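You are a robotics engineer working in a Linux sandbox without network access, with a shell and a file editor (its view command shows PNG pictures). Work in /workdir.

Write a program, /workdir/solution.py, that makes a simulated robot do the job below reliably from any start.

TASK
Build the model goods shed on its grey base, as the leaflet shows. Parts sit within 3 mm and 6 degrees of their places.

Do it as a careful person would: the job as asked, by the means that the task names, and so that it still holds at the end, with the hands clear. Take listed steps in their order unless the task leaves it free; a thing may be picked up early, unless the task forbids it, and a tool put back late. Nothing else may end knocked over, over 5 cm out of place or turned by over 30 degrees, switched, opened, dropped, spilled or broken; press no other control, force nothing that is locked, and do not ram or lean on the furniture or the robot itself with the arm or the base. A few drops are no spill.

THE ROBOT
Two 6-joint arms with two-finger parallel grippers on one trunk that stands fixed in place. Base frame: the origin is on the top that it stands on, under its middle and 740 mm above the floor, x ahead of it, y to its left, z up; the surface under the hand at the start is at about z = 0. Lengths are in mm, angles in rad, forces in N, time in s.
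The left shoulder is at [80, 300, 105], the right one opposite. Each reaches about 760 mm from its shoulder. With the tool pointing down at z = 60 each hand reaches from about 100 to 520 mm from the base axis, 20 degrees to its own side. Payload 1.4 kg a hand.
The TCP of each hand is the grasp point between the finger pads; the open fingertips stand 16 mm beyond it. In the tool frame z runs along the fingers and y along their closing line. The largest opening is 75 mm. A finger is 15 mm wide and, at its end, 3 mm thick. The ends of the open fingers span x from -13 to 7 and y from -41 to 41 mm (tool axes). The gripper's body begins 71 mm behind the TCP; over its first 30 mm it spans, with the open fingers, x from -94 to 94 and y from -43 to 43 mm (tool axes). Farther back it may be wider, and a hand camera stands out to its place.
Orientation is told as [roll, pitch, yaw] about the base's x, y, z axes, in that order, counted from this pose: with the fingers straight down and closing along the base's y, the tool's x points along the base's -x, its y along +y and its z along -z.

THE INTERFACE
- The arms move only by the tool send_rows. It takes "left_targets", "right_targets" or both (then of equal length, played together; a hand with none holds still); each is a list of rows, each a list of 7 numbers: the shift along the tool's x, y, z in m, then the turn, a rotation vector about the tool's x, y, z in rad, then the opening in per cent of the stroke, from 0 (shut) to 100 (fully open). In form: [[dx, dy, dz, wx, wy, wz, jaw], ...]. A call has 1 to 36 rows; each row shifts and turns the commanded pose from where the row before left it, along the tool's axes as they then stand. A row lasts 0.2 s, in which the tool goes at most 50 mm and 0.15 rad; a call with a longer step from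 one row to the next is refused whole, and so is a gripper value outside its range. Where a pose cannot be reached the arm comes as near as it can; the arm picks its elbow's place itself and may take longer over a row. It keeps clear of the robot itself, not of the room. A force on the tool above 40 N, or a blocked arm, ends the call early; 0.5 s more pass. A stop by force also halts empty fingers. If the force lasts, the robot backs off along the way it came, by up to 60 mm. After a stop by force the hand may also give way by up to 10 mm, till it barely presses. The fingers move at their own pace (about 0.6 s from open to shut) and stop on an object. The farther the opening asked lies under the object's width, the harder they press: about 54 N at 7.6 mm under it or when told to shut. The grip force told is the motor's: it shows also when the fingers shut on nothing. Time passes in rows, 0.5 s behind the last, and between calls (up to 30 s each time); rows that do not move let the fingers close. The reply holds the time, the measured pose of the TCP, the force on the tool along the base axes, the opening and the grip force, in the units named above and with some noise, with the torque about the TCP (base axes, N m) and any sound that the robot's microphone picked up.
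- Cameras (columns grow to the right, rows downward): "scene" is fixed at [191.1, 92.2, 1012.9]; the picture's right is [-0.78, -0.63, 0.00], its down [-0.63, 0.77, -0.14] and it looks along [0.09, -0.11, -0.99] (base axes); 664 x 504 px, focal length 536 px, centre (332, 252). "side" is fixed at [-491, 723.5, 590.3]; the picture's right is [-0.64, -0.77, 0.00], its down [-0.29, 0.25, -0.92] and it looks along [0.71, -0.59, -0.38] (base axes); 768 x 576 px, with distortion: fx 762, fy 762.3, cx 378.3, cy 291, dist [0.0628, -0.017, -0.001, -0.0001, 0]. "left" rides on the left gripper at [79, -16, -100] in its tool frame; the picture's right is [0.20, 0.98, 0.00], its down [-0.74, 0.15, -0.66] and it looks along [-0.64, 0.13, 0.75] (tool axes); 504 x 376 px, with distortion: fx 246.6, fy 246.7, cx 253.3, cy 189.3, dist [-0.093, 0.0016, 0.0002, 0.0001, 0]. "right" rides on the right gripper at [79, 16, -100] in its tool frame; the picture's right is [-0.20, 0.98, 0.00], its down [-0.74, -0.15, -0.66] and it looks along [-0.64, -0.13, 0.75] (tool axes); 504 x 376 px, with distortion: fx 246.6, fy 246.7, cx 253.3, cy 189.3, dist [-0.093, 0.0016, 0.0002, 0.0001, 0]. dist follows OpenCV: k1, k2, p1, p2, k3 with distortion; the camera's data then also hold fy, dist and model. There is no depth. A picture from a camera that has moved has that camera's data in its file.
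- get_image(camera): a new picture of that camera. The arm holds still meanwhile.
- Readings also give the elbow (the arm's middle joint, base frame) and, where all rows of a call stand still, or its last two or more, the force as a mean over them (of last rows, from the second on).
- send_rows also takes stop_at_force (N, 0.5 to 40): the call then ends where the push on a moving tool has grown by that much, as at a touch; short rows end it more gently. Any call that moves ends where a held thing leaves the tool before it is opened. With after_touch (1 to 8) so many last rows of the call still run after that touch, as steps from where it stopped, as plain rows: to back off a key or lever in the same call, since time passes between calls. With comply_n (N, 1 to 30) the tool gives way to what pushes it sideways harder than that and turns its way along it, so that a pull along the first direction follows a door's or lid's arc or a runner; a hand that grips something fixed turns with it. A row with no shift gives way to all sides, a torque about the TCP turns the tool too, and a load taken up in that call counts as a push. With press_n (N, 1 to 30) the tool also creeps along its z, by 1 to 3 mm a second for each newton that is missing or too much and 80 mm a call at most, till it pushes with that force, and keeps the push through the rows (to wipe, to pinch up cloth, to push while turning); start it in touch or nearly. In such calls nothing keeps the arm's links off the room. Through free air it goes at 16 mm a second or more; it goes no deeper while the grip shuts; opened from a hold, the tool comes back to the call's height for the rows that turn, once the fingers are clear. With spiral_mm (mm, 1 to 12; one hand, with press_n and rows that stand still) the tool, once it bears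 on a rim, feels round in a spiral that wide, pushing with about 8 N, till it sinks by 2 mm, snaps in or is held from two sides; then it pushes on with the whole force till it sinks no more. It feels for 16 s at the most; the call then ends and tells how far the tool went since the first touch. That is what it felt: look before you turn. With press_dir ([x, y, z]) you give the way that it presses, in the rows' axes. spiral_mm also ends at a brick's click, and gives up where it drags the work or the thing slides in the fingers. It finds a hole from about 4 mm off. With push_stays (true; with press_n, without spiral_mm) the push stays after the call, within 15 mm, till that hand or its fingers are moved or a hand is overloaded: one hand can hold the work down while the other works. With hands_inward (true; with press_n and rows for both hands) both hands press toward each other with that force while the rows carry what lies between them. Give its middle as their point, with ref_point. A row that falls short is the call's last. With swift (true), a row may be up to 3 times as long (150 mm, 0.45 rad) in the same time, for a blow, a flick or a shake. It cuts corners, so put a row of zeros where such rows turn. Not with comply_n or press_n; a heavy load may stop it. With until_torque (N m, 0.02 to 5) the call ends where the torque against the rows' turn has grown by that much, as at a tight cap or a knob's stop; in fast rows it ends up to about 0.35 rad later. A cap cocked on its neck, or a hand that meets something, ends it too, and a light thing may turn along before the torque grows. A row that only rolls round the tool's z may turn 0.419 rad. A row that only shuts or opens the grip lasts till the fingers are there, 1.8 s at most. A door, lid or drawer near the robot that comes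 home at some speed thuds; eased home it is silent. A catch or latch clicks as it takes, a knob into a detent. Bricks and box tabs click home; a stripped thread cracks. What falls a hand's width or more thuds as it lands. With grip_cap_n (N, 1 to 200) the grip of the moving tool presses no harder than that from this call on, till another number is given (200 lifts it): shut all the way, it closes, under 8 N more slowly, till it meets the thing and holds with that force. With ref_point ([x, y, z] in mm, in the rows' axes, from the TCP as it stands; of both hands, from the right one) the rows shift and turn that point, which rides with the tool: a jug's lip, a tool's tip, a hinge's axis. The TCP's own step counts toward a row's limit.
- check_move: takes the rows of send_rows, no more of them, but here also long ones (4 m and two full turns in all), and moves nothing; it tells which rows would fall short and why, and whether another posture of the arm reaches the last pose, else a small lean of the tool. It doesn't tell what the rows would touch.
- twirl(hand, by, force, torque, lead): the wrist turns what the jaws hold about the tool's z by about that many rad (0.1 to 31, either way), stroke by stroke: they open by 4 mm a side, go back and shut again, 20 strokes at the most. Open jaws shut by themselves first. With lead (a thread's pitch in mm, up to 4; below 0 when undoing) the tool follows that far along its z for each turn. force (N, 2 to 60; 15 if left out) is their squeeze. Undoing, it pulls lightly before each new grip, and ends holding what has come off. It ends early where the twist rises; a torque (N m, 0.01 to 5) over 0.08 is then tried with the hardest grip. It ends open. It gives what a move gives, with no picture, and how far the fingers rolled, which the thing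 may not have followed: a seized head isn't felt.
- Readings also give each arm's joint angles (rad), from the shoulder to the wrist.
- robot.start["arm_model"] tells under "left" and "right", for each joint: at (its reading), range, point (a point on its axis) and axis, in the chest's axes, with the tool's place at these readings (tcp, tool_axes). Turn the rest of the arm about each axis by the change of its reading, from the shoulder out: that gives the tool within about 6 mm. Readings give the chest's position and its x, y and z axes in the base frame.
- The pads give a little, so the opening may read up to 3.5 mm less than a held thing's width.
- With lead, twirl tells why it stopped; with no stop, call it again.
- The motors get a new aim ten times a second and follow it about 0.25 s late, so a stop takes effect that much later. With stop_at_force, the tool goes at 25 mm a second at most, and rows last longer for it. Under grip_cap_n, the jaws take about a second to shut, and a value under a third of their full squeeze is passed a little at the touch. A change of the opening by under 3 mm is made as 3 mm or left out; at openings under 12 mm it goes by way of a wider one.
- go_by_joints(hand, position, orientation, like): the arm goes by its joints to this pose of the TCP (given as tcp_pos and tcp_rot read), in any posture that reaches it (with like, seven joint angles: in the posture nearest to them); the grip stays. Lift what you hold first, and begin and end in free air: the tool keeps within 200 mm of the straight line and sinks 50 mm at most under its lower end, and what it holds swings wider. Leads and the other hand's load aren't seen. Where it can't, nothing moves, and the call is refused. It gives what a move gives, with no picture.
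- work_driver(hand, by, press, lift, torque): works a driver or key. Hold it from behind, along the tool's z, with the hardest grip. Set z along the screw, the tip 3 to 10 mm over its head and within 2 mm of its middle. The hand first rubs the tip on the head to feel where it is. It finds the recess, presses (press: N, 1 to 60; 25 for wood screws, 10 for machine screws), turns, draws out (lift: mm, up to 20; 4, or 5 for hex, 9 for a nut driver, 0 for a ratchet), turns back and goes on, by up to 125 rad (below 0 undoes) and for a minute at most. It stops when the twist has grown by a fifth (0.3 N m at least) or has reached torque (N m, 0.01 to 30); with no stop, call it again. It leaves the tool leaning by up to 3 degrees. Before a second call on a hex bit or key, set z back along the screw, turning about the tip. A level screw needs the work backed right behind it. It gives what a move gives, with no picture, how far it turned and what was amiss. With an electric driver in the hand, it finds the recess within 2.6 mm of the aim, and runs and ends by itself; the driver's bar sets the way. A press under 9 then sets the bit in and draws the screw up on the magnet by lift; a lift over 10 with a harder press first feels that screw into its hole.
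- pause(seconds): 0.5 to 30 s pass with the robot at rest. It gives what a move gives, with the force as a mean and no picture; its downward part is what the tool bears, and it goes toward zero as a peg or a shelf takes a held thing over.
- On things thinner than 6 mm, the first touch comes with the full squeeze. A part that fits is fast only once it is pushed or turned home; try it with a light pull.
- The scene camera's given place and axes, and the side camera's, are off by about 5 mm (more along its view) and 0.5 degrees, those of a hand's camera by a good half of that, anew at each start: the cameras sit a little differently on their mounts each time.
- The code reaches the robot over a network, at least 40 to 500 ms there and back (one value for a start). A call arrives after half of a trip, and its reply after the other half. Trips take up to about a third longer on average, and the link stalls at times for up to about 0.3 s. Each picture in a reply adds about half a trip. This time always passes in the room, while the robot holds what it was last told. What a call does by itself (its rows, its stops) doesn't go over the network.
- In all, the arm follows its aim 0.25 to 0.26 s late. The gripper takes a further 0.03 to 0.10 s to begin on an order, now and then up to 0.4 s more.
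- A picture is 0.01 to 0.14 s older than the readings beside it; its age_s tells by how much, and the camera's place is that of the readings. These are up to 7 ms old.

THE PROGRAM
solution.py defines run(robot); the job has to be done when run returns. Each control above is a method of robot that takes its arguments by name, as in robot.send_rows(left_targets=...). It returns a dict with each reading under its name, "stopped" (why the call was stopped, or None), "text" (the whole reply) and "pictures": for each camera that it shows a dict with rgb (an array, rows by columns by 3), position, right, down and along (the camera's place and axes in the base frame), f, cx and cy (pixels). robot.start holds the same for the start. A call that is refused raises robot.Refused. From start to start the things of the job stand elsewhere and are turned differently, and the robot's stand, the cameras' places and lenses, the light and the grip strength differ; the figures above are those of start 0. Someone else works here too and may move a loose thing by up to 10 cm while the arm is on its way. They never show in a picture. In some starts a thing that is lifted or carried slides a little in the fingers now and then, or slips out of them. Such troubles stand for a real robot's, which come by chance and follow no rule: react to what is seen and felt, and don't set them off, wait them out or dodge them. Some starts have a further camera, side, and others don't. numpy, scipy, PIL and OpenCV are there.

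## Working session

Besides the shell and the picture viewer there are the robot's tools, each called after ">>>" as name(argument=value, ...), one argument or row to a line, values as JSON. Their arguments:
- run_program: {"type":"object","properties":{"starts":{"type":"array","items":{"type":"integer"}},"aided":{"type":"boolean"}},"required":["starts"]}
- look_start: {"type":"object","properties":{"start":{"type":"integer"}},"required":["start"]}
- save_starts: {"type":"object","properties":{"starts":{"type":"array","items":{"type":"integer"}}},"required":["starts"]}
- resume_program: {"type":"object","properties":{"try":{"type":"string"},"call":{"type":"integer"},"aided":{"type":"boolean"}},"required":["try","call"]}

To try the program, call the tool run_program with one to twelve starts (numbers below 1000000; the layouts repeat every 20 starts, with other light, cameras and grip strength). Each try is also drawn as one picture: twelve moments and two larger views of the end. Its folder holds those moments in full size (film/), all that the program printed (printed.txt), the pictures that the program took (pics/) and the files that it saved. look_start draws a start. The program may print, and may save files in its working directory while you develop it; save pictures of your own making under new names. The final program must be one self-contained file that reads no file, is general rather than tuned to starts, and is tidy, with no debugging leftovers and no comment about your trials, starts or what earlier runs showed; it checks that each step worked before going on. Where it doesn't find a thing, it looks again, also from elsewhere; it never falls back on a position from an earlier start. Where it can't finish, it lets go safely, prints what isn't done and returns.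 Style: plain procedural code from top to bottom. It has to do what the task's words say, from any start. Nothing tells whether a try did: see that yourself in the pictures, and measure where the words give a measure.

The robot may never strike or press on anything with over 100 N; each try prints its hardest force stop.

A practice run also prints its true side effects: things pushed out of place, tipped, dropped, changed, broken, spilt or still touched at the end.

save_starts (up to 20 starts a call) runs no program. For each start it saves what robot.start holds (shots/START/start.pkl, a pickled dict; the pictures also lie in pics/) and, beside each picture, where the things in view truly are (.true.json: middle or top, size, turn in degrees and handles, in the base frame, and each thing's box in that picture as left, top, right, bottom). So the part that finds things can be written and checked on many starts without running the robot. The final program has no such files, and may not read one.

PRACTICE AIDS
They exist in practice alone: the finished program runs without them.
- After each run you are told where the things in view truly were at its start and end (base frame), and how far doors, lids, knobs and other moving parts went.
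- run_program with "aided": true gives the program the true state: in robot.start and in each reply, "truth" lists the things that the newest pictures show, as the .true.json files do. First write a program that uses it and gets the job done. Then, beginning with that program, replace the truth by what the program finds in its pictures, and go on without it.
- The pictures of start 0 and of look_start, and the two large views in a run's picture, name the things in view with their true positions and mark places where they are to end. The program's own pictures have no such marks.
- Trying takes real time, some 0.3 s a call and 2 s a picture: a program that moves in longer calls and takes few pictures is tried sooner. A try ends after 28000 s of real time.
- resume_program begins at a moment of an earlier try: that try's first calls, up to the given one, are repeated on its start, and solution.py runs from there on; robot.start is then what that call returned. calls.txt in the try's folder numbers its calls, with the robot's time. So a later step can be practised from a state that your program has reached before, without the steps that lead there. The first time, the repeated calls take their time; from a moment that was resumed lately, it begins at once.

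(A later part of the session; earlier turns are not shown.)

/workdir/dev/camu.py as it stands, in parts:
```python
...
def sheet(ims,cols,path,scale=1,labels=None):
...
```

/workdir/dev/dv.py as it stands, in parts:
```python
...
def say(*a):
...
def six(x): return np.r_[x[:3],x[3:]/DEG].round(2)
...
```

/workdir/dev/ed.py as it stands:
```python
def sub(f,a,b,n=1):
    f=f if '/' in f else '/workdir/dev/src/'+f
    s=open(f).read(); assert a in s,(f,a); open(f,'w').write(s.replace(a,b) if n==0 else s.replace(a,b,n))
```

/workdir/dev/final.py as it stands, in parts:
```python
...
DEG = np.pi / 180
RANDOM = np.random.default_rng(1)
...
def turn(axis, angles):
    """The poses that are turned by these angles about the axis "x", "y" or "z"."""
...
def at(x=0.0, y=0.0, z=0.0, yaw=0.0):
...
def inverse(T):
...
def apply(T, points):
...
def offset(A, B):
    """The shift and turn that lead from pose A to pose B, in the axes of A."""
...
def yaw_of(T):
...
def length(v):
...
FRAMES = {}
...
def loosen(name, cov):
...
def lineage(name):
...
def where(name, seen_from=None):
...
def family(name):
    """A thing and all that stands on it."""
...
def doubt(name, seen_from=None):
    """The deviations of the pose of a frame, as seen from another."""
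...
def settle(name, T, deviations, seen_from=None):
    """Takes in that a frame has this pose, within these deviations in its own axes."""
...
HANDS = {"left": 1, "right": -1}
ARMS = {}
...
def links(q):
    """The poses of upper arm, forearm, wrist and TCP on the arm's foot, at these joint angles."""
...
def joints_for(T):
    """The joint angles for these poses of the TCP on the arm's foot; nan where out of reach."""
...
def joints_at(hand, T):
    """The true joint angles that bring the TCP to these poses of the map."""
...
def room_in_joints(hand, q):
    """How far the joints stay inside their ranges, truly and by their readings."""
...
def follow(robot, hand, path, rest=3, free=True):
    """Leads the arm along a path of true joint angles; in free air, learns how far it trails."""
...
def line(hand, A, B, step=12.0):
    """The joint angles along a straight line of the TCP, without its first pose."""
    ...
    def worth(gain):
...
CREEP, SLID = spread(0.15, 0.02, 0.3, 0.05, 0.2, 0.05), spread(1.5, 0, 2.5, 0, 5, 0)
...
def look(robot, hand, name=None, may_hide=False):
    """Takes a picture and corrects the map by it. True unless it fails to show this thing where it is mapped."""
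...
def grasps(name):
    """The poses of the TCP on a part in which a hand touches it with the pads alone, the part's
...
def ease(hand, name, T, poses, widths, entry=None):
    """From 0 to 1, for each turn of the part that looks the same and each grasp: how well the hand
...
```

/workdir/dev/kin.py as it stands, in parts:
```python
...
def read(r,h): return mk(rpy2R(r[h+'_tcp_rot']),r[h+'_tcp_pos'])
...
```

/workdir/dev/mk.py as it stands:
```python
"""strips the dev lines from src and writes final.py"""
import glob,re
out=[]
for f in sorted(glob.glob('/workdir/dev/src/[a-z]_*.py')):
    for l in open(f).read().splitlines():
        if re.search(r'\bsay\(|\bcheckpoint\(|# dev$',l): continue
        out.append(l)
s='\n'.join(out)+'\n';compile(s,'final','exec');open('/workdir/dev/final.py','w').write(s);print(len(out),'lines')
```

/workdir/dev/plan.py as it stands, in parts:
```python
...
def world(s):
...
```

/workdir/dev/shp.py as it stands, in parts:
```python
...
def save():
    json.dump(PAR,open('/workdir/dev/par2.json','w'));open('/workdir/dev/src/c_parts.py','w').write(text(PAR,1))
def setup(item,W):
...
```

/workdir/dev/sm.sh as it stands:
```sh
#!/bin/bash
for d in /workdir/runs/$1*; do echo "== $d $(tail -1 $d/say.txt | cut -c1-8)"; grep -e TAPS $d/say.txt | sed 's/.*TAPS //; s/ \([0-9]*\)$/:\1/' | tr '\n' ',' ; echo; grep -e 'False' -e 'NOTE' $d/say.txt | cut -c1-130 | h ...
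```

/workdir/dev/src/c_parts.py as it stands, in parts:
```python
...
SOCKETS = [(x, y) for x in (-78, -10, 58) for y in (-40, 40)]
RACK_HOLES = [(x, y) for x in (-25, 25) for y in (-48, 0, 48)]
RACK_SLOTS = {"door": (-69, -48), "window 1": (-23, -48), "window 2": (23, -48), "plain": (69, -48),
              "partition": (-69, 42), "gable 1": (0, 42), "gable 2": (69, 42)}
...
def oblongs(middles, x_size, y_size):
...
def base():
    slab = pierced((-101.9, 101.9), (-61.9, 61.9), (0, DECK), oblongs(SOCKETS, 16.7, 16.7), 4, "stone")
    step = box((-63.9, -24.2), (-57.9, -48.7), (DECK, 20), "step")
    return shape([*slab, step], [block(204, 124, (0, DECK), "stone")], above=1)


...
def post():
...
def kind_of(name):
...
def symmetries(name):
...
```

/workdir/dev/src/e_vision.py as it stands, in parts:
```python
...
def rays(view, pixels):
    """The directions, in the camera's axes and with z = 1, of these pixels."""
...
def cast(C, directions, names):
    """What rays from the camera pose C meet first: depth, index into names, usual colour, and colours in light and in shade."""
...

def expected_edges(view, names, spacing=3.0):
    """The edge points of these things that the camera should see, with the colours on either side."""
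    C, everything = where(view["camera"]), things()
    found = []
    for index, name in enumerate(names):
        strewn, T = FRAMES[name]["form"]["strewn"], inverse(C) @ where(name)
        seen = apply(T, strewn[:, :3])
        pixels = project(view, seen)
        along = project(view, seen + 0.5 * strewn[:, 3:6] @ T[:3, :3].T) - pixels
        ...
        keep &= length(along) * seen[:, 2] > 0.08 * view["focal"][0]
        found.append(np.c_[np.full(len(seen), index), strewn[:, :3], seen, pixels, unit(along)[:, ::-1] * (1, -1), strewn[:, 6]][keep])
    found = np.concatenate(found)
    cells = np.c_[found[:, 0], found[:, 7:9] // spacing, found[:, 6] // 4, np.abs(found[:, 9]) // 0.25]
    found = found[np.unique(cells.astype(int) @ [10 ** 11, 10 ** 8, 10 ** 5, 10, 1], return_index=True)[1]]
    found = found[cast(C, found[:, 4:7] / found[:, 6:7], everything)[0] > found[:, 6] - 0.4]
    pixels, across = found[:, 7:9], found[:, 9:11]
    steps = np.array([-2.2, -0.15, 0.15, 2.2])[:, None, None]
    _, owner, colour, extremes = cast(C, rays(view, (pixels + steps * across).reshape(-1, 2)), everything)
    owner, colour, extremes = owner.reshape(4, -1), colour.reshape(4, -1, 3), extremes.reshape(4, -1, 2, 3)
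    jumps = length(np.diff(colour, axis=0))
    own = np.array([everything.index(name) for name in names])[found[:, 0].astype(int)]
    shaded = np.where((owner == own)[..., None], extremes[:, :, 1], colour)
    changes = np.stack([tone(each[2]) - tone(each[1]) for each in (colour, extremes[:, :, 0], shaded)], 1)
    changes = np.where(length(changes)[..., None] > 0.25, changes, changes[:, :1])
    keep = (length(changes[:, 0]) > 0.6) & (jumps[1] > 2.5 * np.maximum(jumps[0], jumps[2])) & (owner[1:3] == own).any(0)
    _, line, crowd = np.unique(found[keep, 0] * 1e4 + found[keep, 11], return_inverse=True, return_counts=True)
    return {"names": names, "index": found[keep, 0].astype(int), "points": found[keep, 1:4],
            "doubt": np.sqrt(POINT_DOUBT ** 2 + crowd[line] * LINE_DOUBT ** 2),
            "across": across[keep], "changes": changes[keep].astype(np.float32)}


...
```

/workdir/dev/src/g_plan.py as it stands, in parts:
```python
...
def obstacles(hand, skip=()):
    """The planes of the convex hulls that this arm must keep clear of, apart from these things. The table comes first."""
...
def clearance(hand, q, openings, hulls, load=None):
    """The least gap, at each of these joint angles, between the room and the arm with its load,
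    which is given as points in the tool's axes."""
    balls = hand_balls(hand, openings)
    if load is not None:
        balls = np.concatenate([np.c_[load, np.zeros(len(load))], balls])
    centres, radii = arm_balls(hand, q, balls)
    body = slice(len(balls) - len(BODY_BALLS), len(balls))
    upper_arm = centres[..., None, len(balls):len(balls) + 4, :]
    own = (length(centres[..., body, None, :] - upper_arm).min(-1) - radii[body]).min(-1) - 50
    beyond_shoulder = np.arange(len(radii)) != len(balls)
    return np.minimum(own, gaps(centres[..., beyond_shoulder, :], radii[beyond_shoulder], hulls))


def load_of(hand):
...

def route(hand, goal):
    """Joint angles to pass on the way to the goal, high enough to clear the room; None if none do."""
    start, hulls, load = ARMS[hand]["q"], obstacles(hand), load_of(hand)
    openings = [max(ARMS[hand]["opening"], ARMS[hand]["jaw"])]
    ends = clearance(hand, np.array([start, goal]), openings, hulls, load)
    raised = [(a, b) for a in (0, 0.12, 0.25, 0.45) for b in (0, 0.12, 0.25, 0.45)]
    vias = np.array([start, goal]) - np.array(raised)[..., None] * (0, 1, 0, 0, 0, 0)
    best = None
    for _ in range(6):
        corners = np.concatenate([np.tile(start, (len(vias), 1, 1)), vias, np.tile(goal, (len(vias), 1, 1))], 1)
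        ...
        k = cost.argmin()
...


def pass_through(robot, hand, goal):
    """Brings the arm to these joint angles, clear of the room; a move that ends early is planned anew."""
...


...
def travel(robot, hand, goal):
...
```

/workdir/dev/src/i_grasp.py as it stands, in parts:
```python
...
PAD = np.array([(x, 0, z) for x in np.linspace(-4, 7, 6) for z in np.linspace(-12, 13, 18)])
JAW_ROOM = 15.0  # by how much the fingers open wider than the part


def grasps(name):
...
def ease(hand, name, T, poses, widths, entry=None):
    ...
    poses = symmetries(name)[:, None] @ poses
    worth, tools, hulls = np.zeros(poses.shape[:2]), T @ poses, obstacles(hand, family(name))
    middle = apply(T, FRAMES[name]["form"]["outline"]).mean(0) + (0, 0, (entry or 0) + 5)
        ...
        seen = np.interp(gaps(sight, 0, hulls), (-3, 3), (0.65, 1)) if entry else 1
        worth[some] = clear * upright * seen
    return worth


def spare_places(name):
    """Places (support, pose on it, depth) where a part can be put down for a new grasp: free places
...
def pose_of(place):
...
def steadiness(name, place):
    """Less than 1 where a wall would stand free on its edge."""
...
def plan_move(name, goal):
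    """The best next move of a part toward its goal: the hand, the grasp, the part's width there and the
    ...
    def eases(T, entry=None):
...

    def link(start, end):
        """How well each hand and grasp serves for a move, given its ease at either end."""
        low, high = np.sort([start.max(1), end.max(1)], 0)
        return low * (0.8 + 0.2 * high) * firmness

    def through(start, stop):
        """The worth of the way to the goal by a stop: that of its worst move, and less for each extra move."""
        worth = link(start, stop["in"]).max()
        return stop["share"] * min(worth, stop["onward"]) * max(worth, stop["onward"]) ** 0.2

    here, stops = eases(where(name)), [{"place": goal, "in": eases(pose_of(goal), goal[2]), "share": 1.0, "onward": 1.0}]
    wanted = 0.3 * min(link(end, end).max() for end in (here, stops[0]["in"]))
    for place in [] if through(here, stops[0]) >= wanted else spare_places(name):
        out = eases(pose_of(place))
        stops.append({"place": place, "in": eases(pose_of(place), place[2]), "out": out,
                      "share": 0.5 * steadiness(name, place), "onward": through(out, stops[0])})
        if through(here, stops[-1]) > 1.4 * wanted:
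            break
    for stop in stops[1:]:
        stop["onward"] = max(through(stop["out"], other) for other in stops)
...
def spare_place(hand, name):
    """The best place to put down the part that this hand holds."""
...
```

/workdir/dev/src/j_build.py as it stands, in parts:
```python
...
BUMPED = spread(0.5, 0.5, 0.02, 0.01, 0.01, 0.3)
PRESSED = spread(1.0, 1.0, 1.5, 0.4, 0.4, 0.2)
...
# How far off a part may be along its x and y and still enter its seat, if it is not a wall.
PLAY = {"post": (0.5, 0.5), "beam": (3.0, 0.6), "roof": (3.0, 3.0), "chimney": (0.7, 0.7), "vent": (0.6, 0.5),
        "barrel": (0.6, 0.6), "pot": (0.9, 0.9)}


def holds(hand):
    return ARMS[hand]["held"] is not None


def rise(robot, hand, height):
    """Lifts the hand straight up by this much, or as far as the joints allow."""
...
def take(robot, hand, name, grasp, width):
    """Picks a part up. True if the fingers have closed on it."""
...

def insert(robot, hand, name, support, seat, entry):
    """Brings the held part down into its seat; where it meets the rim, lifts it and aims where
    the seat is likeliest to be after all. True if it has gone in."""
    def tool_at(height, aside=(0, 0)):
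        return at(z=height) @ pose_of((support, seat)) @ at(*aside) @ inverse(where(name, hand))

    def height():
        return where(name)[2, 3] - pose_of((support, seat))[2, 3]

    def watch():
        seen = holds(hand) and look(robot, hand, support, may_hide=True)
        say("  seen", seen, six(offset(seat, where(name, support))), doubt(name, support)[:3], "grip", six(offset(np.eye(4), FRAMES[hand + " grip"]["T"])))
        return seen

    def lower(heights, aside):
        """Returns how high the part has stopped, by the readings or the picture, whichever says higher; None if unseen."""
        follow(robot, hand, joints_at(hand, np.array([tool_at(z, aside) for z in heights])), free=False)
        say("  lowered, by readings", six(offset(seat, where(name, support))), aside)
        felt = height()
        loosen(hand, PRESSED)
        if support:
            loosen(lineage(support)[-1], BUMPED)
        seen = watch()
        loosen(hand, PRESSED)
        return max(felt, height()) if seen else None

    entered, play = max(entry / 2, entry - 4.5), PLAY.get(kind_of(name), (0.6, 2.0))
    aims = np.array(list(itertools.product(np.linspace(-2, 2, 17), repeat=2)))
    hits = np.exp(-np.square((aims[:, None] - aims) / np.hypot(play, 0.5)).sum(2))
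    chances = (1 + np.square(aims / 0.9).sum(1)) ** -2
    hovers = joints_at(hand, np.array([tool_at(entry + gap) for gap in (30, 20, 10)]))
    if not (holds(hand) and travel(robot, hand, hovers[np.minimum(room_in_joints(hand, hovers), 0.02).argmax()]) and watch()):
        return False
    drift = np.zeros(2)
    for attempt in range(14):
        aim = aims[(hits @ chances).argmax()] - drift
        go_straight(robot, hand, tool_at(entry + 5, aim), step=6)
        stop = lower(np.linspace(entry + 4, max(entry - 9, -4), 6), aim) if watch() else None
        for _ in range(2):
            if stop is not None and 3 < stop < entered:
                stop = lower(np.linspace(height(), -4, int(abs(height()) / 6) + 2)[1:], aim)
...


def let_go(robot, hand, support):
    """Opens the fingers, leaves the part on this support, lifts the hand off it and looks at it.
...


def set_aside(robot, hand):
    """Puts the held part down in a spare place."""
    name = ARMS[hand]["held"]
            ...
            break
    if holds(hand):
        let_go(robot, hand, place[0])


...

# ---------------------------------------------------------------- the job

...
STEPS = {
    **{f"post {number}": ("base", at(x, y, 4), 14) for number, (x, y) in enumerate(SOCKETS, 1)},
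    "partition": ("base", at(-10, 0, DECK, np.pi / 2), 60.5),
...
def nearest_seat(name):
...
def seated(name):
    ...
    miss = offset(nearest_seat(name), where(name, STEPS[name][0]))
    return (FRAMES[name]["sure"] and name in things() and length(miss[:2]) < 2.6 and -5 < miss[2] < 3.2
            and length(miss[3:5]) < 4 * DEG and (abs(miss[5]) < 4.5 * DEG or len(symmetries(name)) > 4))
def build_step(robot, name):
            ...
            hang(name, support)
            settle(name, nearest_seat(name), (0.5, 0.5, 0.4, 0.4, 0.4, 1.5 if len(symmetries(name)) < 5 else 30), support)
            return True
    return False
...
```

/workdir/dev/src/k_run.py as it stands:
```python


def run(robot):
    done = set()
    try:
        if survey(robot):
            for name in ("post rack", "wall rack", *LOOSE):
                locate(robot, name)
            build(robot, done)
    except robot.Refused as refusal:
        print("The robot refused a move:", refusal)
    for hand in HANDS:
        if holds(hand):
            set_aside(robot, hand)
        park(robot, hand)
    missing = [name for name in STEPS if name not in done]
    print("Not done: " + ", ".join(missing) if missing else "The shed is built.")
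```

```bash
cd /workdir/dev; cat > ed1.py <<'E'
from ed import sub
import re
# unknown ground
sub('e_vision.py','''    _, owner, colour, extremes = cast(C, rays(view, (pixels + steps * across).reshape(-1, 2)), everything)
''','''    directions = rays(view, (pixels + steps * across).reshape(-1, 2))
    depth, owner, colour, extremes = cast(C, directions, everything)
    unknown = (owner < 0) & (depth > np.tile(found[:, 6], 4) + 80) & ~bare_table(apply(C, directions * depth[:, None]))
''')
sub('e_vision.py','''(owner[1:3] == own).any(0)
''','''(owner[1:3] == own).any(0)
    keep &= ~unknown.reshape(4, -1).any(0)
''')
sub('e_vision.py','''def expected_edges(''','''def bare_table(points):
    """Whether the table at these points is free of other people's work."""
    if "mat" not in FRAMES:
        return np.ones(len(points), bool)
    return (np.abs(points[:, 1] - where("mat")[1, 3]) < 350) & (points[:, 0] > 0) & (points[:, 0] < 800)


def expected_edges(''')
# own shoulder
sub('g_plan.py','''    own = (length(centres[..., body, None, :] - upper_arm).min(-1) - radii[body]).min(-1) - 50
''','''    from_shoulder = length(centres[..., body, :] - where(hand + " foot")[:3, 3] - (0, 0, 10))
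    own = (np.minimum(length(centres[..., body, None, :] - upper_arm).min(-1) - 50, from_shoulder - 88) - radii[body]).min(-1)
''')
s=open('src/g_plan.py').read()
a,b=s.index('def route('),s.index('def pass_through(')
s=s[:a]+'''def ways_out(q):
    """Postures to pass next to this one: raised by more and more, or drawn back along the fingers."""
    back = joints_for(links(q)[3] @ at(z=-50))
    return [q - (0, lift, 0, 0, 0, 0) for lift in (0, 0.12, 0.25, 0.45)] + ([] if np.isnan(back).any() else [back])


def route(hand, goal):
    """Joint angles to pass on the way to the goal, clear of the room but low with a load; None if none do."""
    start, hulls, load = ARMS[hand]["q"], obstacles(hand), load_of(hand)
    openings = [max(ARMS[hand]["opening"], ARMS[hand]["jaw"])]
    ends = clearance(hand, np.array([start, goal]), openings, hulls, load)
    vias, best = np.array(list(itertools.product(ways_out(start), ways_out(goal)))), None
    for _ in range(8):
        corners = np.concatenate([np.tile(start, (len(vias), 1, 1)), vias, np.tile(goal, (len(vias), 1, 1))], 1)
        q = np.concatenate([np.linspace(corners[:, k], corners[:, k + 1], count, axis=1) for k, count in enumerate((10, 28, 10))], 1)
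        way = np.cumsum(length(np.diff(q, axis=1, prepend=q[:, :1]) * (1, 1, 1, 0.6, 0.6, 0.3)), 1) * 330
        wanted = np.minimum(ends[0] + 0.25 * way, ends[1] + 0.25 * (way[:, -1:] - way)) - 2
        lack = (np.minimum(wanted, 25.0) - clearance(hand, q, openings, hulls, load)).max(1)
        heights = links(q)[3][..., 2, 3] * (load is not None)
        climb = heights.max(1) - heights[0, [0, -1]].max()
        cost = way[:, -1] + 2 * climb + 100 * np.maximum(lack, 0) + 1e4 * (room_in_joints(hand, vias).min(1) < -0.03)
        k = cost.argmin()
        if best is None or cost[k] < best[0]:
            best = cost[k], lack[k], climb[k], vias[k]
        if best[1] <= 1 and best[2] < 50:
            break
        vias = best[3] + RANDOM.normal(size=(24, 2, 6)) * (0.12, 0.15, 0.2, 0.2, 0.1, 0.2) * RANDOM.uniform(0.2, 1.5, (24, 1, 1))
    if load is not None: say("  carry", ARMS[hand]["held"], np.array([apply(where(hand + " foot") @ links(q)[3], load)[:, 2].min() for q in (start, *best[3], goal)]).round(), round(best[1]))
    return [*best[3], goal] if best[1] < 8 else None


'''+s[b:]
open('src/g_plan.py','w').write(s)
# setbacks, product plan
sub('i_grasp.py','''JAW_ROOM = 15.0  # by how much the fingers open wider than the part
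''','''JAW_ROOM = 15.0  # by how much the fingers open wider than the part
SETBACKS = {hand: [] for hand in HANDS}  # poses of each hand in which it has failed to take or set a part
''')
sub('i_grasp.py','T @ poses, obstacles(hand, family(name))','T @ poses, obstacles(hand, [name])')
sub('i_grasp.py','''        worth[some] = clear * upright * seen
''','''        worth[some] = clear * upright * seen
    for failed in SETBACKS[hand]:
        unlike = np.square((tools - failed)[..., :3, :] / (0.6, 0.6, 0.6, 40)).sum((-1, -2))
        worth *= 1 - 0.7 * np.exp(-unlike)
''')
s=open('src/i_grasp.py').read()
a,b=s.index('    def link(start, end)'),s.index('    for stop in stops[1:]:')
s=s[:a]+'''    def link(start, end):
        """How well each hand and grasp serves for a move, given its ease at either end."""
        return start.max(1) * end.max(1) * firmness

    def through(start, stop):
        """The worth of the whole way to the goal by a stop."""
        return link(start, stop["in"]).max() * stop["share"] * stop["onward"]

    here, stops = eases(where(name)), [{"place": goal, "in": eases(pose_of(goal), goal[2]), "share": 1.0, "onward": 1.0}]
    wanted = 0.22 * (here * firmness).max() * (stops[0]["in"] * firmness).max()
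    for place in [] if through(here, stops[0]) >= wanted else spare_places(name):
        out = eases(pose_of(place))
        stops.append({"place": place, "in": eases(pose_of(place), place[2]), "out": out,
                      "share": 0.5 * steadiness(name, place), "onward": through(out, stops[0])})
        if through(here, stops[-1]) > 1.4 * wanted:
            break
'''+s[b:]
open('src/i_grasp.py','w').write(s)
# insertion
s=open('src/j_build.py').read()
a,b=s.index('def insert('),s.index('def let_go(')
s=s[:a]+'''def insert(robot, hand, name, support, seat, entry):
    """Brings the held part down into its seat; where it meets the rim, lifts it and aims where
    the seat is likeliest to be after all. True if it has gone in."""
    form, slides = FRAMES[name]["form"], support and name in SLIDING

    def joints(path, side, aside=(0, 0)):
        """The joint angles along a path of the part's lower corner on this side."""
        heights, shifts, leans = np.array(path, float).T
        corner = side * form["high"][0]
        part = at(corner + side * shifts + aside[0], aside[1], yaw=0 * shifts) @ turn("y", side * leans * DEG) @ at(x=-corner)
        above = at(z=np.maximum(entry + heights, -4), yaw=0 * heights)
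        return joints_at(hand, above @ pose_of((support, seat)) @ part @ inverse(where(name, hand)))

    def height():
        return (apply(where(name), form["outline"]) - apply(pose_of((support, seat)), form["outline"]))[:, 2].max()

    def watch():
        seen = holds(hand) and look(robot, hand, support, may_hide=True)
        say("  seen", seen, six(offset(seat, where(name, support))), round(height(), 1), doubt(name, support)[:3], "grip", six(offset(np.eye(4), FRAMES[hand + " grip"]["T"])))
        return seen

    def lower(path):
        """Returns how high the part has stopped, by the readings or the picture, whichever says higher; None if unseen."""
        follow(robot, hand, path, free=False)
        say("  lowered, by readings", six(offset(seat, where(name, support))), round(height(), 1), aim, side)
        felt = height()
        loosen(hand, PRESSED)
        for thing in lineage(support):
            loosen(thing, BUMPED)
        seen = watch()
        loosen(hand, PRESSED)
        return max(felt, height()) if seen else None

    near = 1 if where(hand + " camera", name)[0, 3] > 0 else -1
    sides = (near, -near, 0) if support and name in RACK_SLOTS else (0,)
    side = max(sides, key=lambda side: min(room_in_joints(hand, joints(CORNER_FIRST, side)).min(), 0.02))
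    path = CORNER_FIRST if side else STRAIGHT
    hovers = joints([(gap, *path[0][1:]) for gap in (30, 20, 10)], side)
    if not (holds(hand) and travel(robot, hand, hovers[np.minimum(room_in_joints(hand, hovers), 0.02).argmax()]) and watch()):
        return False
    entered, play = max(entry / 2, entry - 4.5), PLAY.get(kind_of(name), (2.0, 1.0) if side else (0.6, 2.0))
    aims = np.array(list(itertools.product(np.linspace(-2, 2, 17), repeat=2)))
    hits = np.exp(-np.square((aims[:, None] - aims) / np.hypot(play, 0.5)).sum(2))
    chances, drift = (1 + np.square(aims / 0.9).sum(1)) ** -2, np.zeros(2)
    for attempt in range(10):
        aim = aims[(hits @ chances).argmax()] - drift
        follow(robot, hand, np.linspace(ARMS[hand]["q"], joints(path, side, aim)[0], 5)[1:])
        stop = lower(joints(path, side, aim)[1:]) if watch() else None
        for _ in range(2):
            if stop is not None and 3 < stop < entered:
                heights = np.linspace(height() - entry, -4 - entry, int(abs(height()) / 6) + 2)[1:]
                stop = lower(joints([(z, 0, 0) for z in heights], 0, aim))
        if stop is None or attempt and height() > entry + 9:
            say("NOTE unseen or blocked", name, attempt + 1, stop)
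            return False
        landed = offset(seat, where(name, support))[:2]
        if (stop < 3.5 and abs(landed[0]) < 1 + 0.2 * attempt) if slides else stop < entry / 2:
            say("TAPS", name, attempt + 1)
            return True
        drift = np.clip(drift + 0.4 * (landed - aim - drift), -2.5, 2.5)
        chances *= 1 - 0.8 * (stop > entered) * np.exp(-np.square((aims - landed) / play).sum(1))
        loosen(hand + " grip", 2 * CREEP)
        rise(robot, hand, entry + 12 - height())
    return False


'''+s[b:]
a,b=s.index('def set_aside('),s.index('# ---------------------------------------------------------------- the job')
s=s[:a]+'''def deliver(robot, hand, place):
    """Sets the held part into this place and lets it go; where that fails, lifts it clear again."""
    name = ARMS[hand]["held"]
    if insert(robot, hand, name, *place):
        let_go(robot, hand, place[0])
    elif holds(hand):
        SETBACKS[hand].append(pose_of(place) @ where(hand, name))
        rise(robot, hand, max(place[2] + 10 + pose_of(place)[2, 3] - where(name)[2, 3], 5))


def set_aside(robot, hand):
    """Puts down what the hand holds, in a spare place or else on whatever is below it."""
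    for _ in range(4):
        if holds(hand):
            say("NOTE aside", ARMS[hand]["held"])
            deliver(robot, hand, spare_place(hand, ARMS[hand]["held"]))
    if holds(hand):
        path = line(hand, where(hand), at(z=-300) @ where(hand), 3.0)
        free = clearance(hand, path, [ARMS[hand]["width"]], obstacles(hand), load_of(hand)) > 0
        follow(robot, hand, path[np.cumprod(free).astype(bool)], free=False)
        let_go(robot, hand, None)


def move_part(robot, name, goal):
    """Makes one move of a part toward its goal. One that does not go in is put down for a new grasp."""
    move = plan_move(name, goal)
    if not move:
        return
    hand, grasp, width, place = move
    tool = where(name) @ grasp
    if take(robot, hand, name, grasp, width):
        deliver(robot, hand, place)
        set_aside(robot, hand)
    else:
        SETBACKS[hand].append(tool)


'''+s[b:]
open('src/j_build.py','w').write(s)
sub('j_build.py','''"beam": (3.0, 0.6), "roof": (3.0, 3.0),''','''"beam": (9.0, 0.6), "roof": (9.0, 3.0),''')
sub('j_build.py','''"pot": (0.9, 0.9)}
''','''"pot": (0.9, 0.9)}
SLIDING = ("beam", "roof")  # nothing centres these along the shed
# Ways into a seat, as the height over the rim, the shift and the lean in degrees. A wall dips one
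# corner into its groove and is pushed over to that side, so that the other corner clears its post.
STRAIGHT = [(height, 0, 0) for height in (5, 4, 1.5, -1, -4, -6.5, -9)]
CORNER_FIRST = [(5, -2, 8), (3, -2, 8), (0, -2, 8), (-3, -2, 8), (-6, -2, 8), (-6, -2, 8), (-6, 0, 8), (-6, 2.2, 8),
                (-6, 2.2, 8), (-9, 2.2, 7), (-11, 1.5, 4), (-13, 0.3, 0)]
''')
sub('j_build.py','("base", at(x, y, 4), 14)','("base", at(x, y, 5), 13)')
sub('j_build.py',', 60.5)',', 61.5)',0)
sub('j_build.py','length(miss[:2]) < 2.6','length(miss[:2]) < 2.3')
sub('j_build.py','''            settle(name, nearest_seat(name), (0.5, 0.5, 0.4, 0.4, 0.4, 1.5 if len(symmetries(name)) < 5 else 30), support)
''','''            along, about = 5 if name in SLIDING else 0.5, 1.5 if len(symmetries(name)) < 5 else 30
            settle(name, nearest_seat(name), (along, 0.5, 0.4, 0.4, 0.4, about), support)
''')
sub('k_run.py','''        if holds(hand):
            set_aside(robot, hand)
''','''        set_aside(robot, hand)
''')
sub('c_parts.py','oblongs(SOCKETS, 16.7, 16.7), 4, "stone")','oblongs(SOCKETS, 16.7, 16.7), 5, "stone")')
E
PYTHONPATH=. python ed1.py; python mk.py; cat plan.py
```

```text
1915 lines
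from dv import *
import dv
SC={**pickle.load(open('sca.pkl','rb')),**pickle.load(open('scb.pkl','rb'))}
def world(s):
    FRAMES.clear();COV[:]=0;FIXTURES.clear();enter_arms(start(s));enter_fixtures(start(s)['pictures']['scene']['position']);enter_kit()
    FIRST_VIEWS.update({h:make_view(h+' camera',start(s)['pictures'][h]) for h in HANDS});W=SC[s][0];FRAMES['mat']['T']=W['mat'];middle=W['mat'][:2,3]
    FIXTURES["unknown"]=beside_the_mat()
    for n in ('leaflet','base','roof','beam','chimney','barrel','vent','pot'): put(n,W[n],np.zeros((6,6)),None,FORMS[n])
if __name__=='__main__':
  W=[0]
  def s2(*a):
    if a[0]=='STEP': W[0]=a[3]
  dv.say=s2
  for s in map(int,sys.argv[1:]) if sys.argv[1:] else range(20):
    world(s);out=[];t=time.time()
    for name,goal in STEPS.items():
        o=''
        for k in range(4):
            m=plan_move(name,goal)
            if not m: o+='*';break
            h,g,wd,pl=m;o+=f"{h[0]}{round(np.arcsin(-(where(name)@g)[2,0])/DEG/10):d}:{min(9,int(W[0]*10))}"
            put(name,pl[1],np.zeros((6,6)),pl[0])
            if pl[0]==goal[0]: break
            o+='>'
        put(name,goal[1],np.zeros((6,6)),goal[0]);out.append(o)
    print('%2d'%s,' '.join(out),round(time.time()-t),flush=True)
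  print('  ',' '.join(f'{s[:4]:4}' for s in STEPS))
```

```bash
cd /workdir/dev; (OMP_NUM_THREADS=1 python plan.py 0 1 2 3 4 5 6 7 8 9 > a.txt 2>&1 &  OMP_NUM_THREADS=1 python plan.py 10 11 12 13 14 15 16 17 18 19 > b.txt 2>&1; wait); head -10 a.txt; cat b.txt
```

```text
 0 r0:9 r0:9 r0:9 r0:9 r2:8 r0:9 l-2:4 r4:4 l2:8 l3:5 r2:6 r2:2 l3:5 l5:1 r-2:5 l5:1 r2:5 l-2:2 r2:3 4
 1 r0:9 r0:9 r0:9 r0:9 r0:9 r1:9 l1:9 l1:9 l2:8 l1:6 l1:6 r1:6 l2:5 l1:5 r1:6 l3:6 r1:6 r0:3 l2:4 4
 2 r1:9 r0:9 r0:9 r0:9 r0:9 r0:9 l2:8 r4:4 l2:8 r3:4 r1:6 r1:6 r2:6 l-2:3 r1:7 r2:6 l3:4 l0:4 l3:3 4
 3 r0:9 r0:9 r0:9 r0:9 r0:9 r0:9 l1:9 l1:9 l2:8 l2:6 l2:6 l1:6 l1:6 l1:5 r1:7 l2:7 l1:6 r-3:1 l2:4 4
 4 r0:9 r1:9 r0:9 r0:9 r0:9 r0:9 l1:9 l1:9 l2:4 l2:5 r2:6 l1:6 l2:6 l2:4 r1:7 r1:8 r2:5 r-1:3 r2:4 4
 5 r0:9 r0:9 r0:9 r0:9 r0:9 r0:9 l1:9 l2:8 l1:9 l1:2>r3:4 r2:6 l2:5 l2:5 l3:3 r1:7 r1:8 r2:5 * r3:3 4
 6 r0:9 r1:9 r0:9 r0:9 r0:9 r0:9 l1:3 l1:9 r5:2 l2:6 l3:4 l3:2 r3:4 l4:0>r1:5 r1:7 r2:7 r4:3 r5:2 r2:4 8
 7 r0:9 r1:9 r0:9 r0:9 r0:9 r0:9 l1:9 l1:9 l2:8 l1:6 l1:6 l1:6 l1:6 l0:5 r1:7 r1:8 l2:5 l0:4 r2:4 4
 8 r0:9 r1:9 r0:9 r0:9 r0:9 r0:9 l-1:7 l1:9 l-3:3 l2:6 r2:6 l1:6 l2:6 l1:5 r1:7 l3:6 * r0:3 r2:4 3
 9 r0:9 r0:9 r0:9 r0:9 r0:9 r0:9 l2:7 l1:9 r5:2 l2:6 r2:6 l1:6 l3:4 l1:5 r1:7 l3:6 r2:5 r-3:2 r2:4 3
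10 r-3:0 l6:0 r-1:7 r0:9 r0:9 r0:9 r3:6 l1:9 r4:4 r2:6 r1:6 r1:6 r1:6 l2:4 r1:2>r1:7 l3:6 r1:6 r-1:3 r2:4 5
11 r0:9 r0:9 r0:9 r0:9 r0:9 r0:9 r4:4 r4:4 l1:9 l2:6 l1:6 r1:6 l1:6 l1:5 r1:6 l2:7 r1:6 r-2:1 l2:4 4
12 r0:9 r0:9 r0:9 r1:9 r0:9 r0:9 r1:9 r1:9 r1:9 r1:6 r1:6 r1:6 r1:6 r0:5 r1:6 r1:8 r1:6 r0:3 r2:4 3
13 r0:9 r1:9 r0:9 r0:9 r0:9 r0:9 l1:9 l1:9 l2:8 l1:6 l2:6 l1:6 l1:6 l1:5 r1:7 r1:8 l4:2 l0:4 l2:4 5
14 r0:9 r1:9 r0:9 r0:9 r0:9 r0:9 l2:8 l1:9 l2:4 l3:5 r1:6 l1:6 l2:6 l2:4 r1:7 r1:8 l2:5 r-1:3 r2:4 5
15 r1:9 r3:6 r0:9 r1:9 r0:9 r1:9 l2:8 l1:9 l3:4 l3:5 r3:5 l1:6 l2:6 l2:4 r1:5 r2:7 l2:5 r-1:3 l3:3 4
16 r0:9 r1:9 r0:9 r1:9 r1:9 l2:8 l1:9 l1:9 l2:8 l1:6 l1:6 l1:6 l2:6 l1:5 l4:3 l2:7 r2:5 r0:1 l2:4 4
17 r0:9 r1:9 r0:9 r0:9 r0:9 r0:9 l2:8 l1:9 l-2:4 l2:6 r2:6 l1:6 l2:6 l1:5 r1:7 r1:7 l2:5 r-3:2 r2:4 3
18 r0:9 r0:9 r0:9 r0:9 r1:9 r0:9 l-2:5 r4:4 l1:9 l2:5 l1:6 r1:6 l2:5 r1:5 r1:6 r2:7 r1:6 l-3:3 l2:4 3
19 r0:9 r1:9 r0:9 r0:9 r0:9 r0:9 l2:8 l1:9 r5:2 l2:6 r2:6 l1:6 l2:6 l1:4 r1:7 r2:7 r2:5 r-1:3 l3:3 4
   post post post post post post part gabl gabl plai wind door wind beam roof chim vent barr pot 
```

```bash
cd /workdir/dev; cat > t20.py <<'E'
from plan import *
dv.say=lambda *a:None
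def rep(s,name):
    world(s)
    for n,g in STEPS.items():
        if n==name: break
        put(n,g[1],np.zeros((6,6)),g[0])
    poses,widths,firm=grasps(name);goal=STEPS[name]
    print(s,name,where(name)[:3,3].round(),round(yaw_of(where(name))/DEG),'goal',pose_of(goal)[:3,3].round(),'mat',where('mat')[:2,3].round(),'leaflet',where('leaflet')[:2,3].round())
    for h in HANDS:
        a,b=ease(h,name,where(name),poses,widths),ease(h,name,pose_of(goal),poses,widths,goal[2]);print('  ',h,a.max().round(3),(a>0).sum(),b.max().round(3),(b>0).sum())
for a in ((5,'barrel'),(8,'vent'),(10,'post 1'),(10,'post 2'),(0,'beam'),(0,'chimney'),(6,'beam')): rep(*a)
print([ (s,where('mat')[:2,3].round().astype(int).tolist()) for s in range(20) if not world(s)])
E
OMP_NUM_THREADS=1 python t20.py; python - <<'E'
import sys;sys.path.insert(0,'/workdir/dev')
from camu import sheet,start
sheet([start(s)['pictures']['scene']['rgb'] for s in (5,10)],2,'/workdir/v/a.png',1,[5,10])
E
```

```text
5 barrel [ 439. -442.   -0.] -3 goal [230. -36.  12.] mat [383. -50.] leaflet [549. -50.]
   left 0.0 0 0.622 227
   right 0.0 0 0.505 263
8 vent [450. 346.   0.] 10 goal [312.   5. 118.] mat [383. -50.] leaflet [545. -41.]
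   left 0.0 0 0.934 68
   right 0.0 0 0.934 40
10 post 1 [ 160. -323.    4.] 0 goal [238.  13.   5.] mat [283. -50.] leaflet [425. -19.]
   left 0.0 0 0.992 85
   right 0.108 4 0.992 120
10 post 2 [ 160. -275.    4.] 0 goal [317.  -2.   5.] mat [283. -50.] leaflet [425. -19.]
   left 0.066 7 0.992 77
   right 0.047 5 0.992 96
0 beam [136. 150.   0.] 77 goal [388. -52.  98.] mat [383. -50.] leaflet [529. -38.]
   left 0.488 38 0.934 320
   right 0.0 0 0.934 378
0 chimney [600. 212.  -0.] -37 goal [379.  -3. 118.] mat [383. -50.] leaflet [529. -38.]
   left 0.438 8 0.829 54
   right 0.0 0 0.934 51
6 beam [583. 191.   0.] -175 goal [336. -36.  98.] mat [383. -50.] leaflet [503. -47.]
   left 0.012 6 0.992 131
   right 0.0 0 0.992 247
[(0, [383, -50]), (1, [383, -50]), (2, [333, -50]), (3, [384, -50]), (4, [383, -50]), (5, [383, -50]), (6, [383, -50]), (7, [383, 0]), (8, [383, -50]), (9, [383, -50]), (10, [283, -50]), (11, [384, -50]), (12, [383, -350]), (13, [333, 0]), (14, [333, -50]), (15, [383, 0]), (16, [333, 50]), (17, [383, -50]), (18, [383, -50]), (19, [383, -50])]
```

View /workdir/v/a.png

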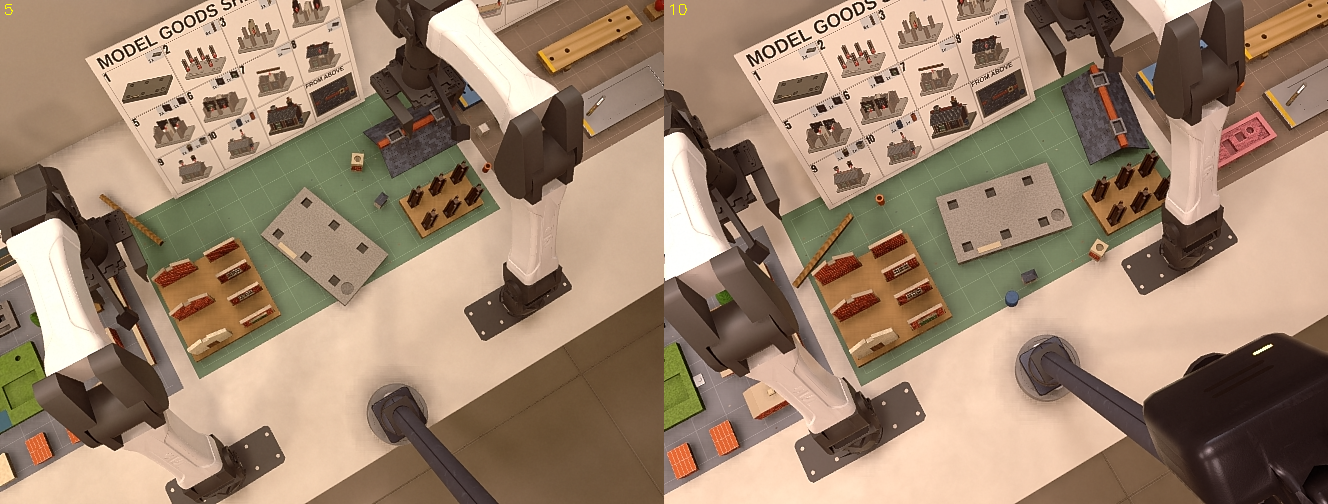

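```bash
cd /workdir/dev; PYTHONPATH=. python - <<'E'
from ed import sub
sub('c_parts.py','RACK_HOLES = [(x, y) for x in (-25, 25) for y in (-48, 0, 48)]','RACK_HOLES = [(x, y) for x in (25, -25) for y in (48, 0, -48)]')
E
cat > t21.py <<'E'
from plan import *
W=[0]
def s2(*a):
    if a[0]=='STEP': W[0]=a[3]
dv.say=s2
for s in map(int,sys.argv[1:]):
    world(s);out=[]
    for name,goal in list(STEPS.items())[:6]:
        h,g,wd,pl=plan_move(name,goal);out.append(f"{h[0]}{round(np.arcsin(-(where(name)@g)[2,0])/DEG/10):d}:{W[0]:.2f}{'' if pl[0]=='base' else '>'}");put(name,goal[1],np.zeros((6,6)),goal[0])
    print(s,*out)
E
OMP_NUM_THREADS=1 python t21.py 0 2 7 10 12 13 14 15 16
```

```text
0 r0:0.98 r0:0.98 r0:0.98 r0:0.98 r2:0.83 r0:0.98
2 r1:0.97 r0:0.98 r0:0.98 r0:0.98 r0:0.98 r0:0.98
7 r0:0.98 r1:0.97 r0:0.98 r0:0.98 r0:0.98 r0:0.98
10 r0:0.98 r0:0.98 r0:0.98 r-1:0.87 r-3:0.11 r-3:0.05
12 r0:0.98 r0:0.98 r1:0.97 r0:0.98 r0:0.98 r0:0.98
13 r0:0.98 r1:0.97 r0:0.98 r0:0.98 r0:0.98 r0:0.98
14 r0:0.98 r1:0.97 r0:0.98 r0:0.98 r0:0.98 r0:0.98
15 r1:0.97 r3:0.64 r0:0.98 r1:0.97 r0:0.98 r1:0.97
16 r0:0.98 r0:0.98 r0:0.98 l1:0.97 r1:0.97 r2:0.73
```

>>> run_program(
  starts=[2010,2025],
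)

```text
start 2010: the program ran to its end; ended at 1714 s after 755 calls; force stops 0; side effects: none; picture: runs/030_start2010/film.png
truly, at the start (base frame, mm): goods shed base middle [264.0, -71.0, 10.0], turned -100.0 degrees; grooved timber post middle [160.0, -227.0, 41.0], turned -90.0 degrees; grooved timber post middle [160.0, -275.0, 41.0], turned -90.0 degrees; grooved timber post middle [160.0, -323.0, 41.0], turned -90.0 degrees; grooved timber post middle [210.0, -227.0, 41.0], turned -90.0 degrees; grooved timber post middle [210.0, -275.0, 41.0], turned -90.0 degrees; grooved timber post middle [210.0, -323.0, 41.0], turned -90.0 degrees; door panel middle [161.0, 127.0, 35.0], turned -90.0 degrees; window panel middle [207.0, 127.0, 35.0], turned -90.0 degrees; window panel middle [253.0, 127.0, 35.0], turned -90.0 degrees; plain brick panel middle [299.0, 127.0, 35.0], turned -90.0 degrees; plastered partition middle [161.0, 217.0, 50.0], turned -90.0 degrees; brick gable middle [230.0, 217.0, 50.0], turned -90.0 degrees; brick gable middle [300.0, 217.0, 50.0], turned -90.0 degrees; ridge beam middle [355.0, 227.0, 8.0], turned -63.0 degrees; slate roof middle [339.0, -324.0, 26.0], turned -13.0 degrees
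truly, at the end (base frame, mm): goods shed base middle [265.0, -71.0, 10.0], turned -100.0 degrees; grooved timber post middle [306.0, -68.0, 42.0], turned -100.0 degrees; grooved timber post middle [215.0, -121.0, 42.0], turned -100.0 degrees; grooved timber post middle [294.0, -135.0, 42.0], turned -100.0 degrees; grooved timber post middle [240.0, 14.0, 42.0], turned 170.0 degrees; grooved timber post middle [318.0, 0.0, 42.0], turned 170.0 degrees; grooved timber post middle [227.0, -53.0, 42.0], turned -10.0 degrees; door panel middle [234.0, -20.0, 49.0], turned -101.0 degrees; window panel middle [300.0, -101.0, 49.0], turned -100.0 degrees; window panel middle [221.0, -86.0, 49.0], turned -100.0 degrees; plain brick panel middle [313.0, -34.0, 49.0], turned -100.0 degrees; plastered partition middle [267.0, -61.0, 64.0], turned 169.0 degrees; brick gable middle [279.0, 7.0, 64.0], turned -10.0 degrees; brick gable middle [255.0, -128.0, 64.0], turned 170.0 degrees; ridge beam middle [268.0, -59.0, 106.0], turned -100.0 degrees; slate roof middle [268.0, -57.0, 101.0], turned -100.0 degrees
Not done: beam

start 2025: the program ran to its end; ended at 2294 s after 1100 calls; force stops 0; side effects: none; picture: runs/030_start2025/film.png
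truly, at the start (base frame, mm): goods shed base middle [322.0, -41.0, 10.0], turned -160.0 degrees; grooved timber post middle [260.0, -227.0, 41.0], turned -90.0 degrees; grooved timber post middle [260.0, -275.0, 41.0], turned -90.0 degrees; grooved timber post middle [260.0, -323.0, 41.0], turned -90.0 degrees; grooved timber post middle [310.0, -227.0, 41.0], turned -90.0 degrees; grooved timber post middle [310.0, -275.0, 41.0], turned -90.0 degrees; grooved timber post middle [310.0, -323.0, 41.0], turned -90.0 degrees; door panel middle [261.0, 127.0, 35.0], turned -90.0 degrees; window panel middle [307.0, 127.0, 35.0], turned -90.0 degrees; window panel middle [353.0, 127.0, 35.0], turned -90.0 degrees; plain brick panel middle [399.0, 127.0, 35.0], turned -90.0 degrees; plastered partition middle [261.0, 217.0, 50.0], turned -90.0 degrees; brick gable middle [330.0, 217.0, 50.0], turned -90.0 degrees; brick gable middle [400.0, 217.0, 50.0], turned -90.0 degrees; ridge beam middle [547.0, 249.0, 8.0], turned 23.0 degrees; slate roof middle [431.0, -304.0, 26.0], turned -90.0 degrees
truly, at the end (base frame, mm): goods shed base middle [322.0, -42.0, 10.0], turned -160.0 degrees; grooved timber post middle [345.0, -76.0, 42.0], turned 20.0 degrees; grooved timber post middle [254.0, -24.0, 42.0], turned 20.0 degrees; grooved timber post middle [281.0, -99.0, 42.0], turned -160.0 degrees; grooved timber post middle [381.0, 23.0, 42.0], turned -160.0 degrees; grooved timber post middle [409.0, -52.0, 42.0], turned 20.0 degrees; grooved timber post middle [318.0, -1.0, 42.0], turned 110.0 degrees; door panel middle [350.0, 11.0, 49.0], turned -159.0 degrees; window panel middle [313.0, -88.0, 49.0], turned -159.0 degrees; window panel middle [286.0, -12.0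, 49.0], turned 21.0 degrees; plain brick panel middle [378.0, -63.0, 49.0], turned -159.0 degrees; plastered partition middle [332.0, -39.0, 64.0], turned -70.0 degrees; brick gable middle [396.0, -14.0, 64.0], turned -70.0 degrees; brick gable middle [268.0, -62.0, 64.0], turned 110.0 degrees; ridge beam middle [332.0, -38.0, 106.0], turned 20.0 degrees; slate roof middle [441.0, -203.0, 26.0], turned -58.0 degrees
Not done: roof, chimney, pot
```

```bash
cd /workdir/dev; ./sm.sh 030 22
```

```text
== /workdir/runs/030_start2010 [1922] E
post 1:2,post 2:1,post 3:1,post 4:1,post 5:1,post 5:1,post 6:3,partition:1,gable 1:1,gable 2:1,plain:1,window 1:1,door:1,door:1,door:1,door:1,window 2:1,beam:2,roof:1,roof:1,chimney:1,vent:1,barrel:1,barrel:1,pot:1,
[95] spot beam -> False 0.1s
[163]   NOTE slid [0.65 0.72 0.57 0.48] [-0.59 -0.04  2.84 -0.03 -0.6  -0.08]
[168]   NOTE slid [0.72 0.78 0.78] [-2.75 -0.01  3.99 -0.03  3.68  0.04]
[185]   NOTE slid [0.69 0.73 0.64 0.43] [ 1.78  0.01 -2.42  0.02 -2.28 -0.01]
[242]   NOTE slid [0.78 0.81 0.51] [-2.21 -0.01  2.91  0.06  2.6   0.  ]
[299]   NOTE slid [0.76 0.78 0.41] [-2.18 -0.01  3.23 -0.04  3.66  0.03]
[335]   NOTE slid [0.71 0.72 0.68 0.61 0.55] [-1.4   0.03  2.52 -0.07  2.67 -0.  ]
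[459]   NOTE slid [0.78 0.74 0.78 0.51] [-2.31  0.01  3.24 -0.07  4.5   0.01]
[1088] spot door -> False 0.1s
[1088]   seated? door False [ 2.53 -1.    6.82 -0.11 -1.01  0.17] [1.17 1.   1.31 1.24 1.3  1.24]
[1255] NOTE recheck post 1 False [ 0.1  -0.04  0.38 -0.05 -0.08 -0.39]
[1262] NOTE recheck post 2 False [-0.07  0.15  0.18 -0.06 -0.11  0.06]
[1268] NOTE recheck post 3 False [-0.08 -0.    0.45  0.03  0.    0.22]
[1274] NOTE recheck partition False [-0.56 -0.37  0.3  -0.02  0.04 -0.1 ]
[1280] NOTE recheck gable 1 False [0.51 0.35 0.33 0.06 0.05 0.12]
[1545] NOTE recheck beam True [-2.38  0.79  0.38 -0.08 -0.31 -0.26]
[1545] plan_move beam -> False 0.3s
[1546] plan_move beam -> False 0.3s
[1546] plan_move beam -> False 0.3s
[1546] plan_move beam -> False 0.3s
[1547] plan_move beam -> False 0.3s
[1547] plan_move beam -> False 0.3s
Not done: beam
== /workdir/runs/030_start2025 [2591] E
post 1:2,post 2:1,post 3:2,post 4:1,post 5:1,post 6:1,partition:1,gable 1:1,gable 2:1,plain:1,plain:1,plain:1,plain:1,window 1:1,door:1,window 2:1,beam:1,roof:1,chimney:1,vent:1,barrel:1,roof:1,pot:1,pot:1,pot:1,pot:1,pot:1,pot:1,pot:1,pot:1,pot:1,pot:1,pot:1,pot:1,
[385]   NOTE slid [0.74 0.75 0.65 0.63] [-1.86  0.01  2.49 -0.02  3.43 -0.  ]
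[808] NOTE recheck post 3 False [-0.03 -0.14  0.27 -0.01  0.   -0.05]
[814] NOTE recheck partition False [ 0.63 -0.54  0.26 -0.08  0.02  0.06]
[818] NOTE recheck gable 1 False [ 0.35 -0.13  0.37 -0.32  0.28  0.22]
[996] NOTE recheck post 5 False [-0.04  0.06  0.52 -0.01 -0.01  0.03]
[1256]   NOTE slid [0.51 0.54 0.47 0.27] [-3.43  0.    3.89  0.01  3.9  -0.01]
[1263] NOTE recheck roof False [ 0.13 -0.37 -0.18  0.04 -0.08 -0.56]
[1266] route right -> False 0.3s
[1267] route right -> False 0.3s
[1277] spot roof -> False 0.8s
[1295] spot roof -> False 0.8s
[1295] inspect roof -> False 32.0s
[1453] spot roof -> False 0.5s
[1453]   seated? roof False [ 18.97 233.93 -38.96  33.73 -26.74 -72.91] [1.37 1.26 1.4  1.24 1.25 1.26]
[1470] spot roof -> False 0.6s
[1478] spot roof -> False 0.6s
[1478] inspect roof -> False 24.1s
[1647] route left -> False 0.2s
[1648] route left -> False 0.2s
[1649] route left -> False 0.2s
[1649] pass_through left -> False 2.8s
[1666] locate roof -> False 212.5s
Not done: roof, chimney, pot
```

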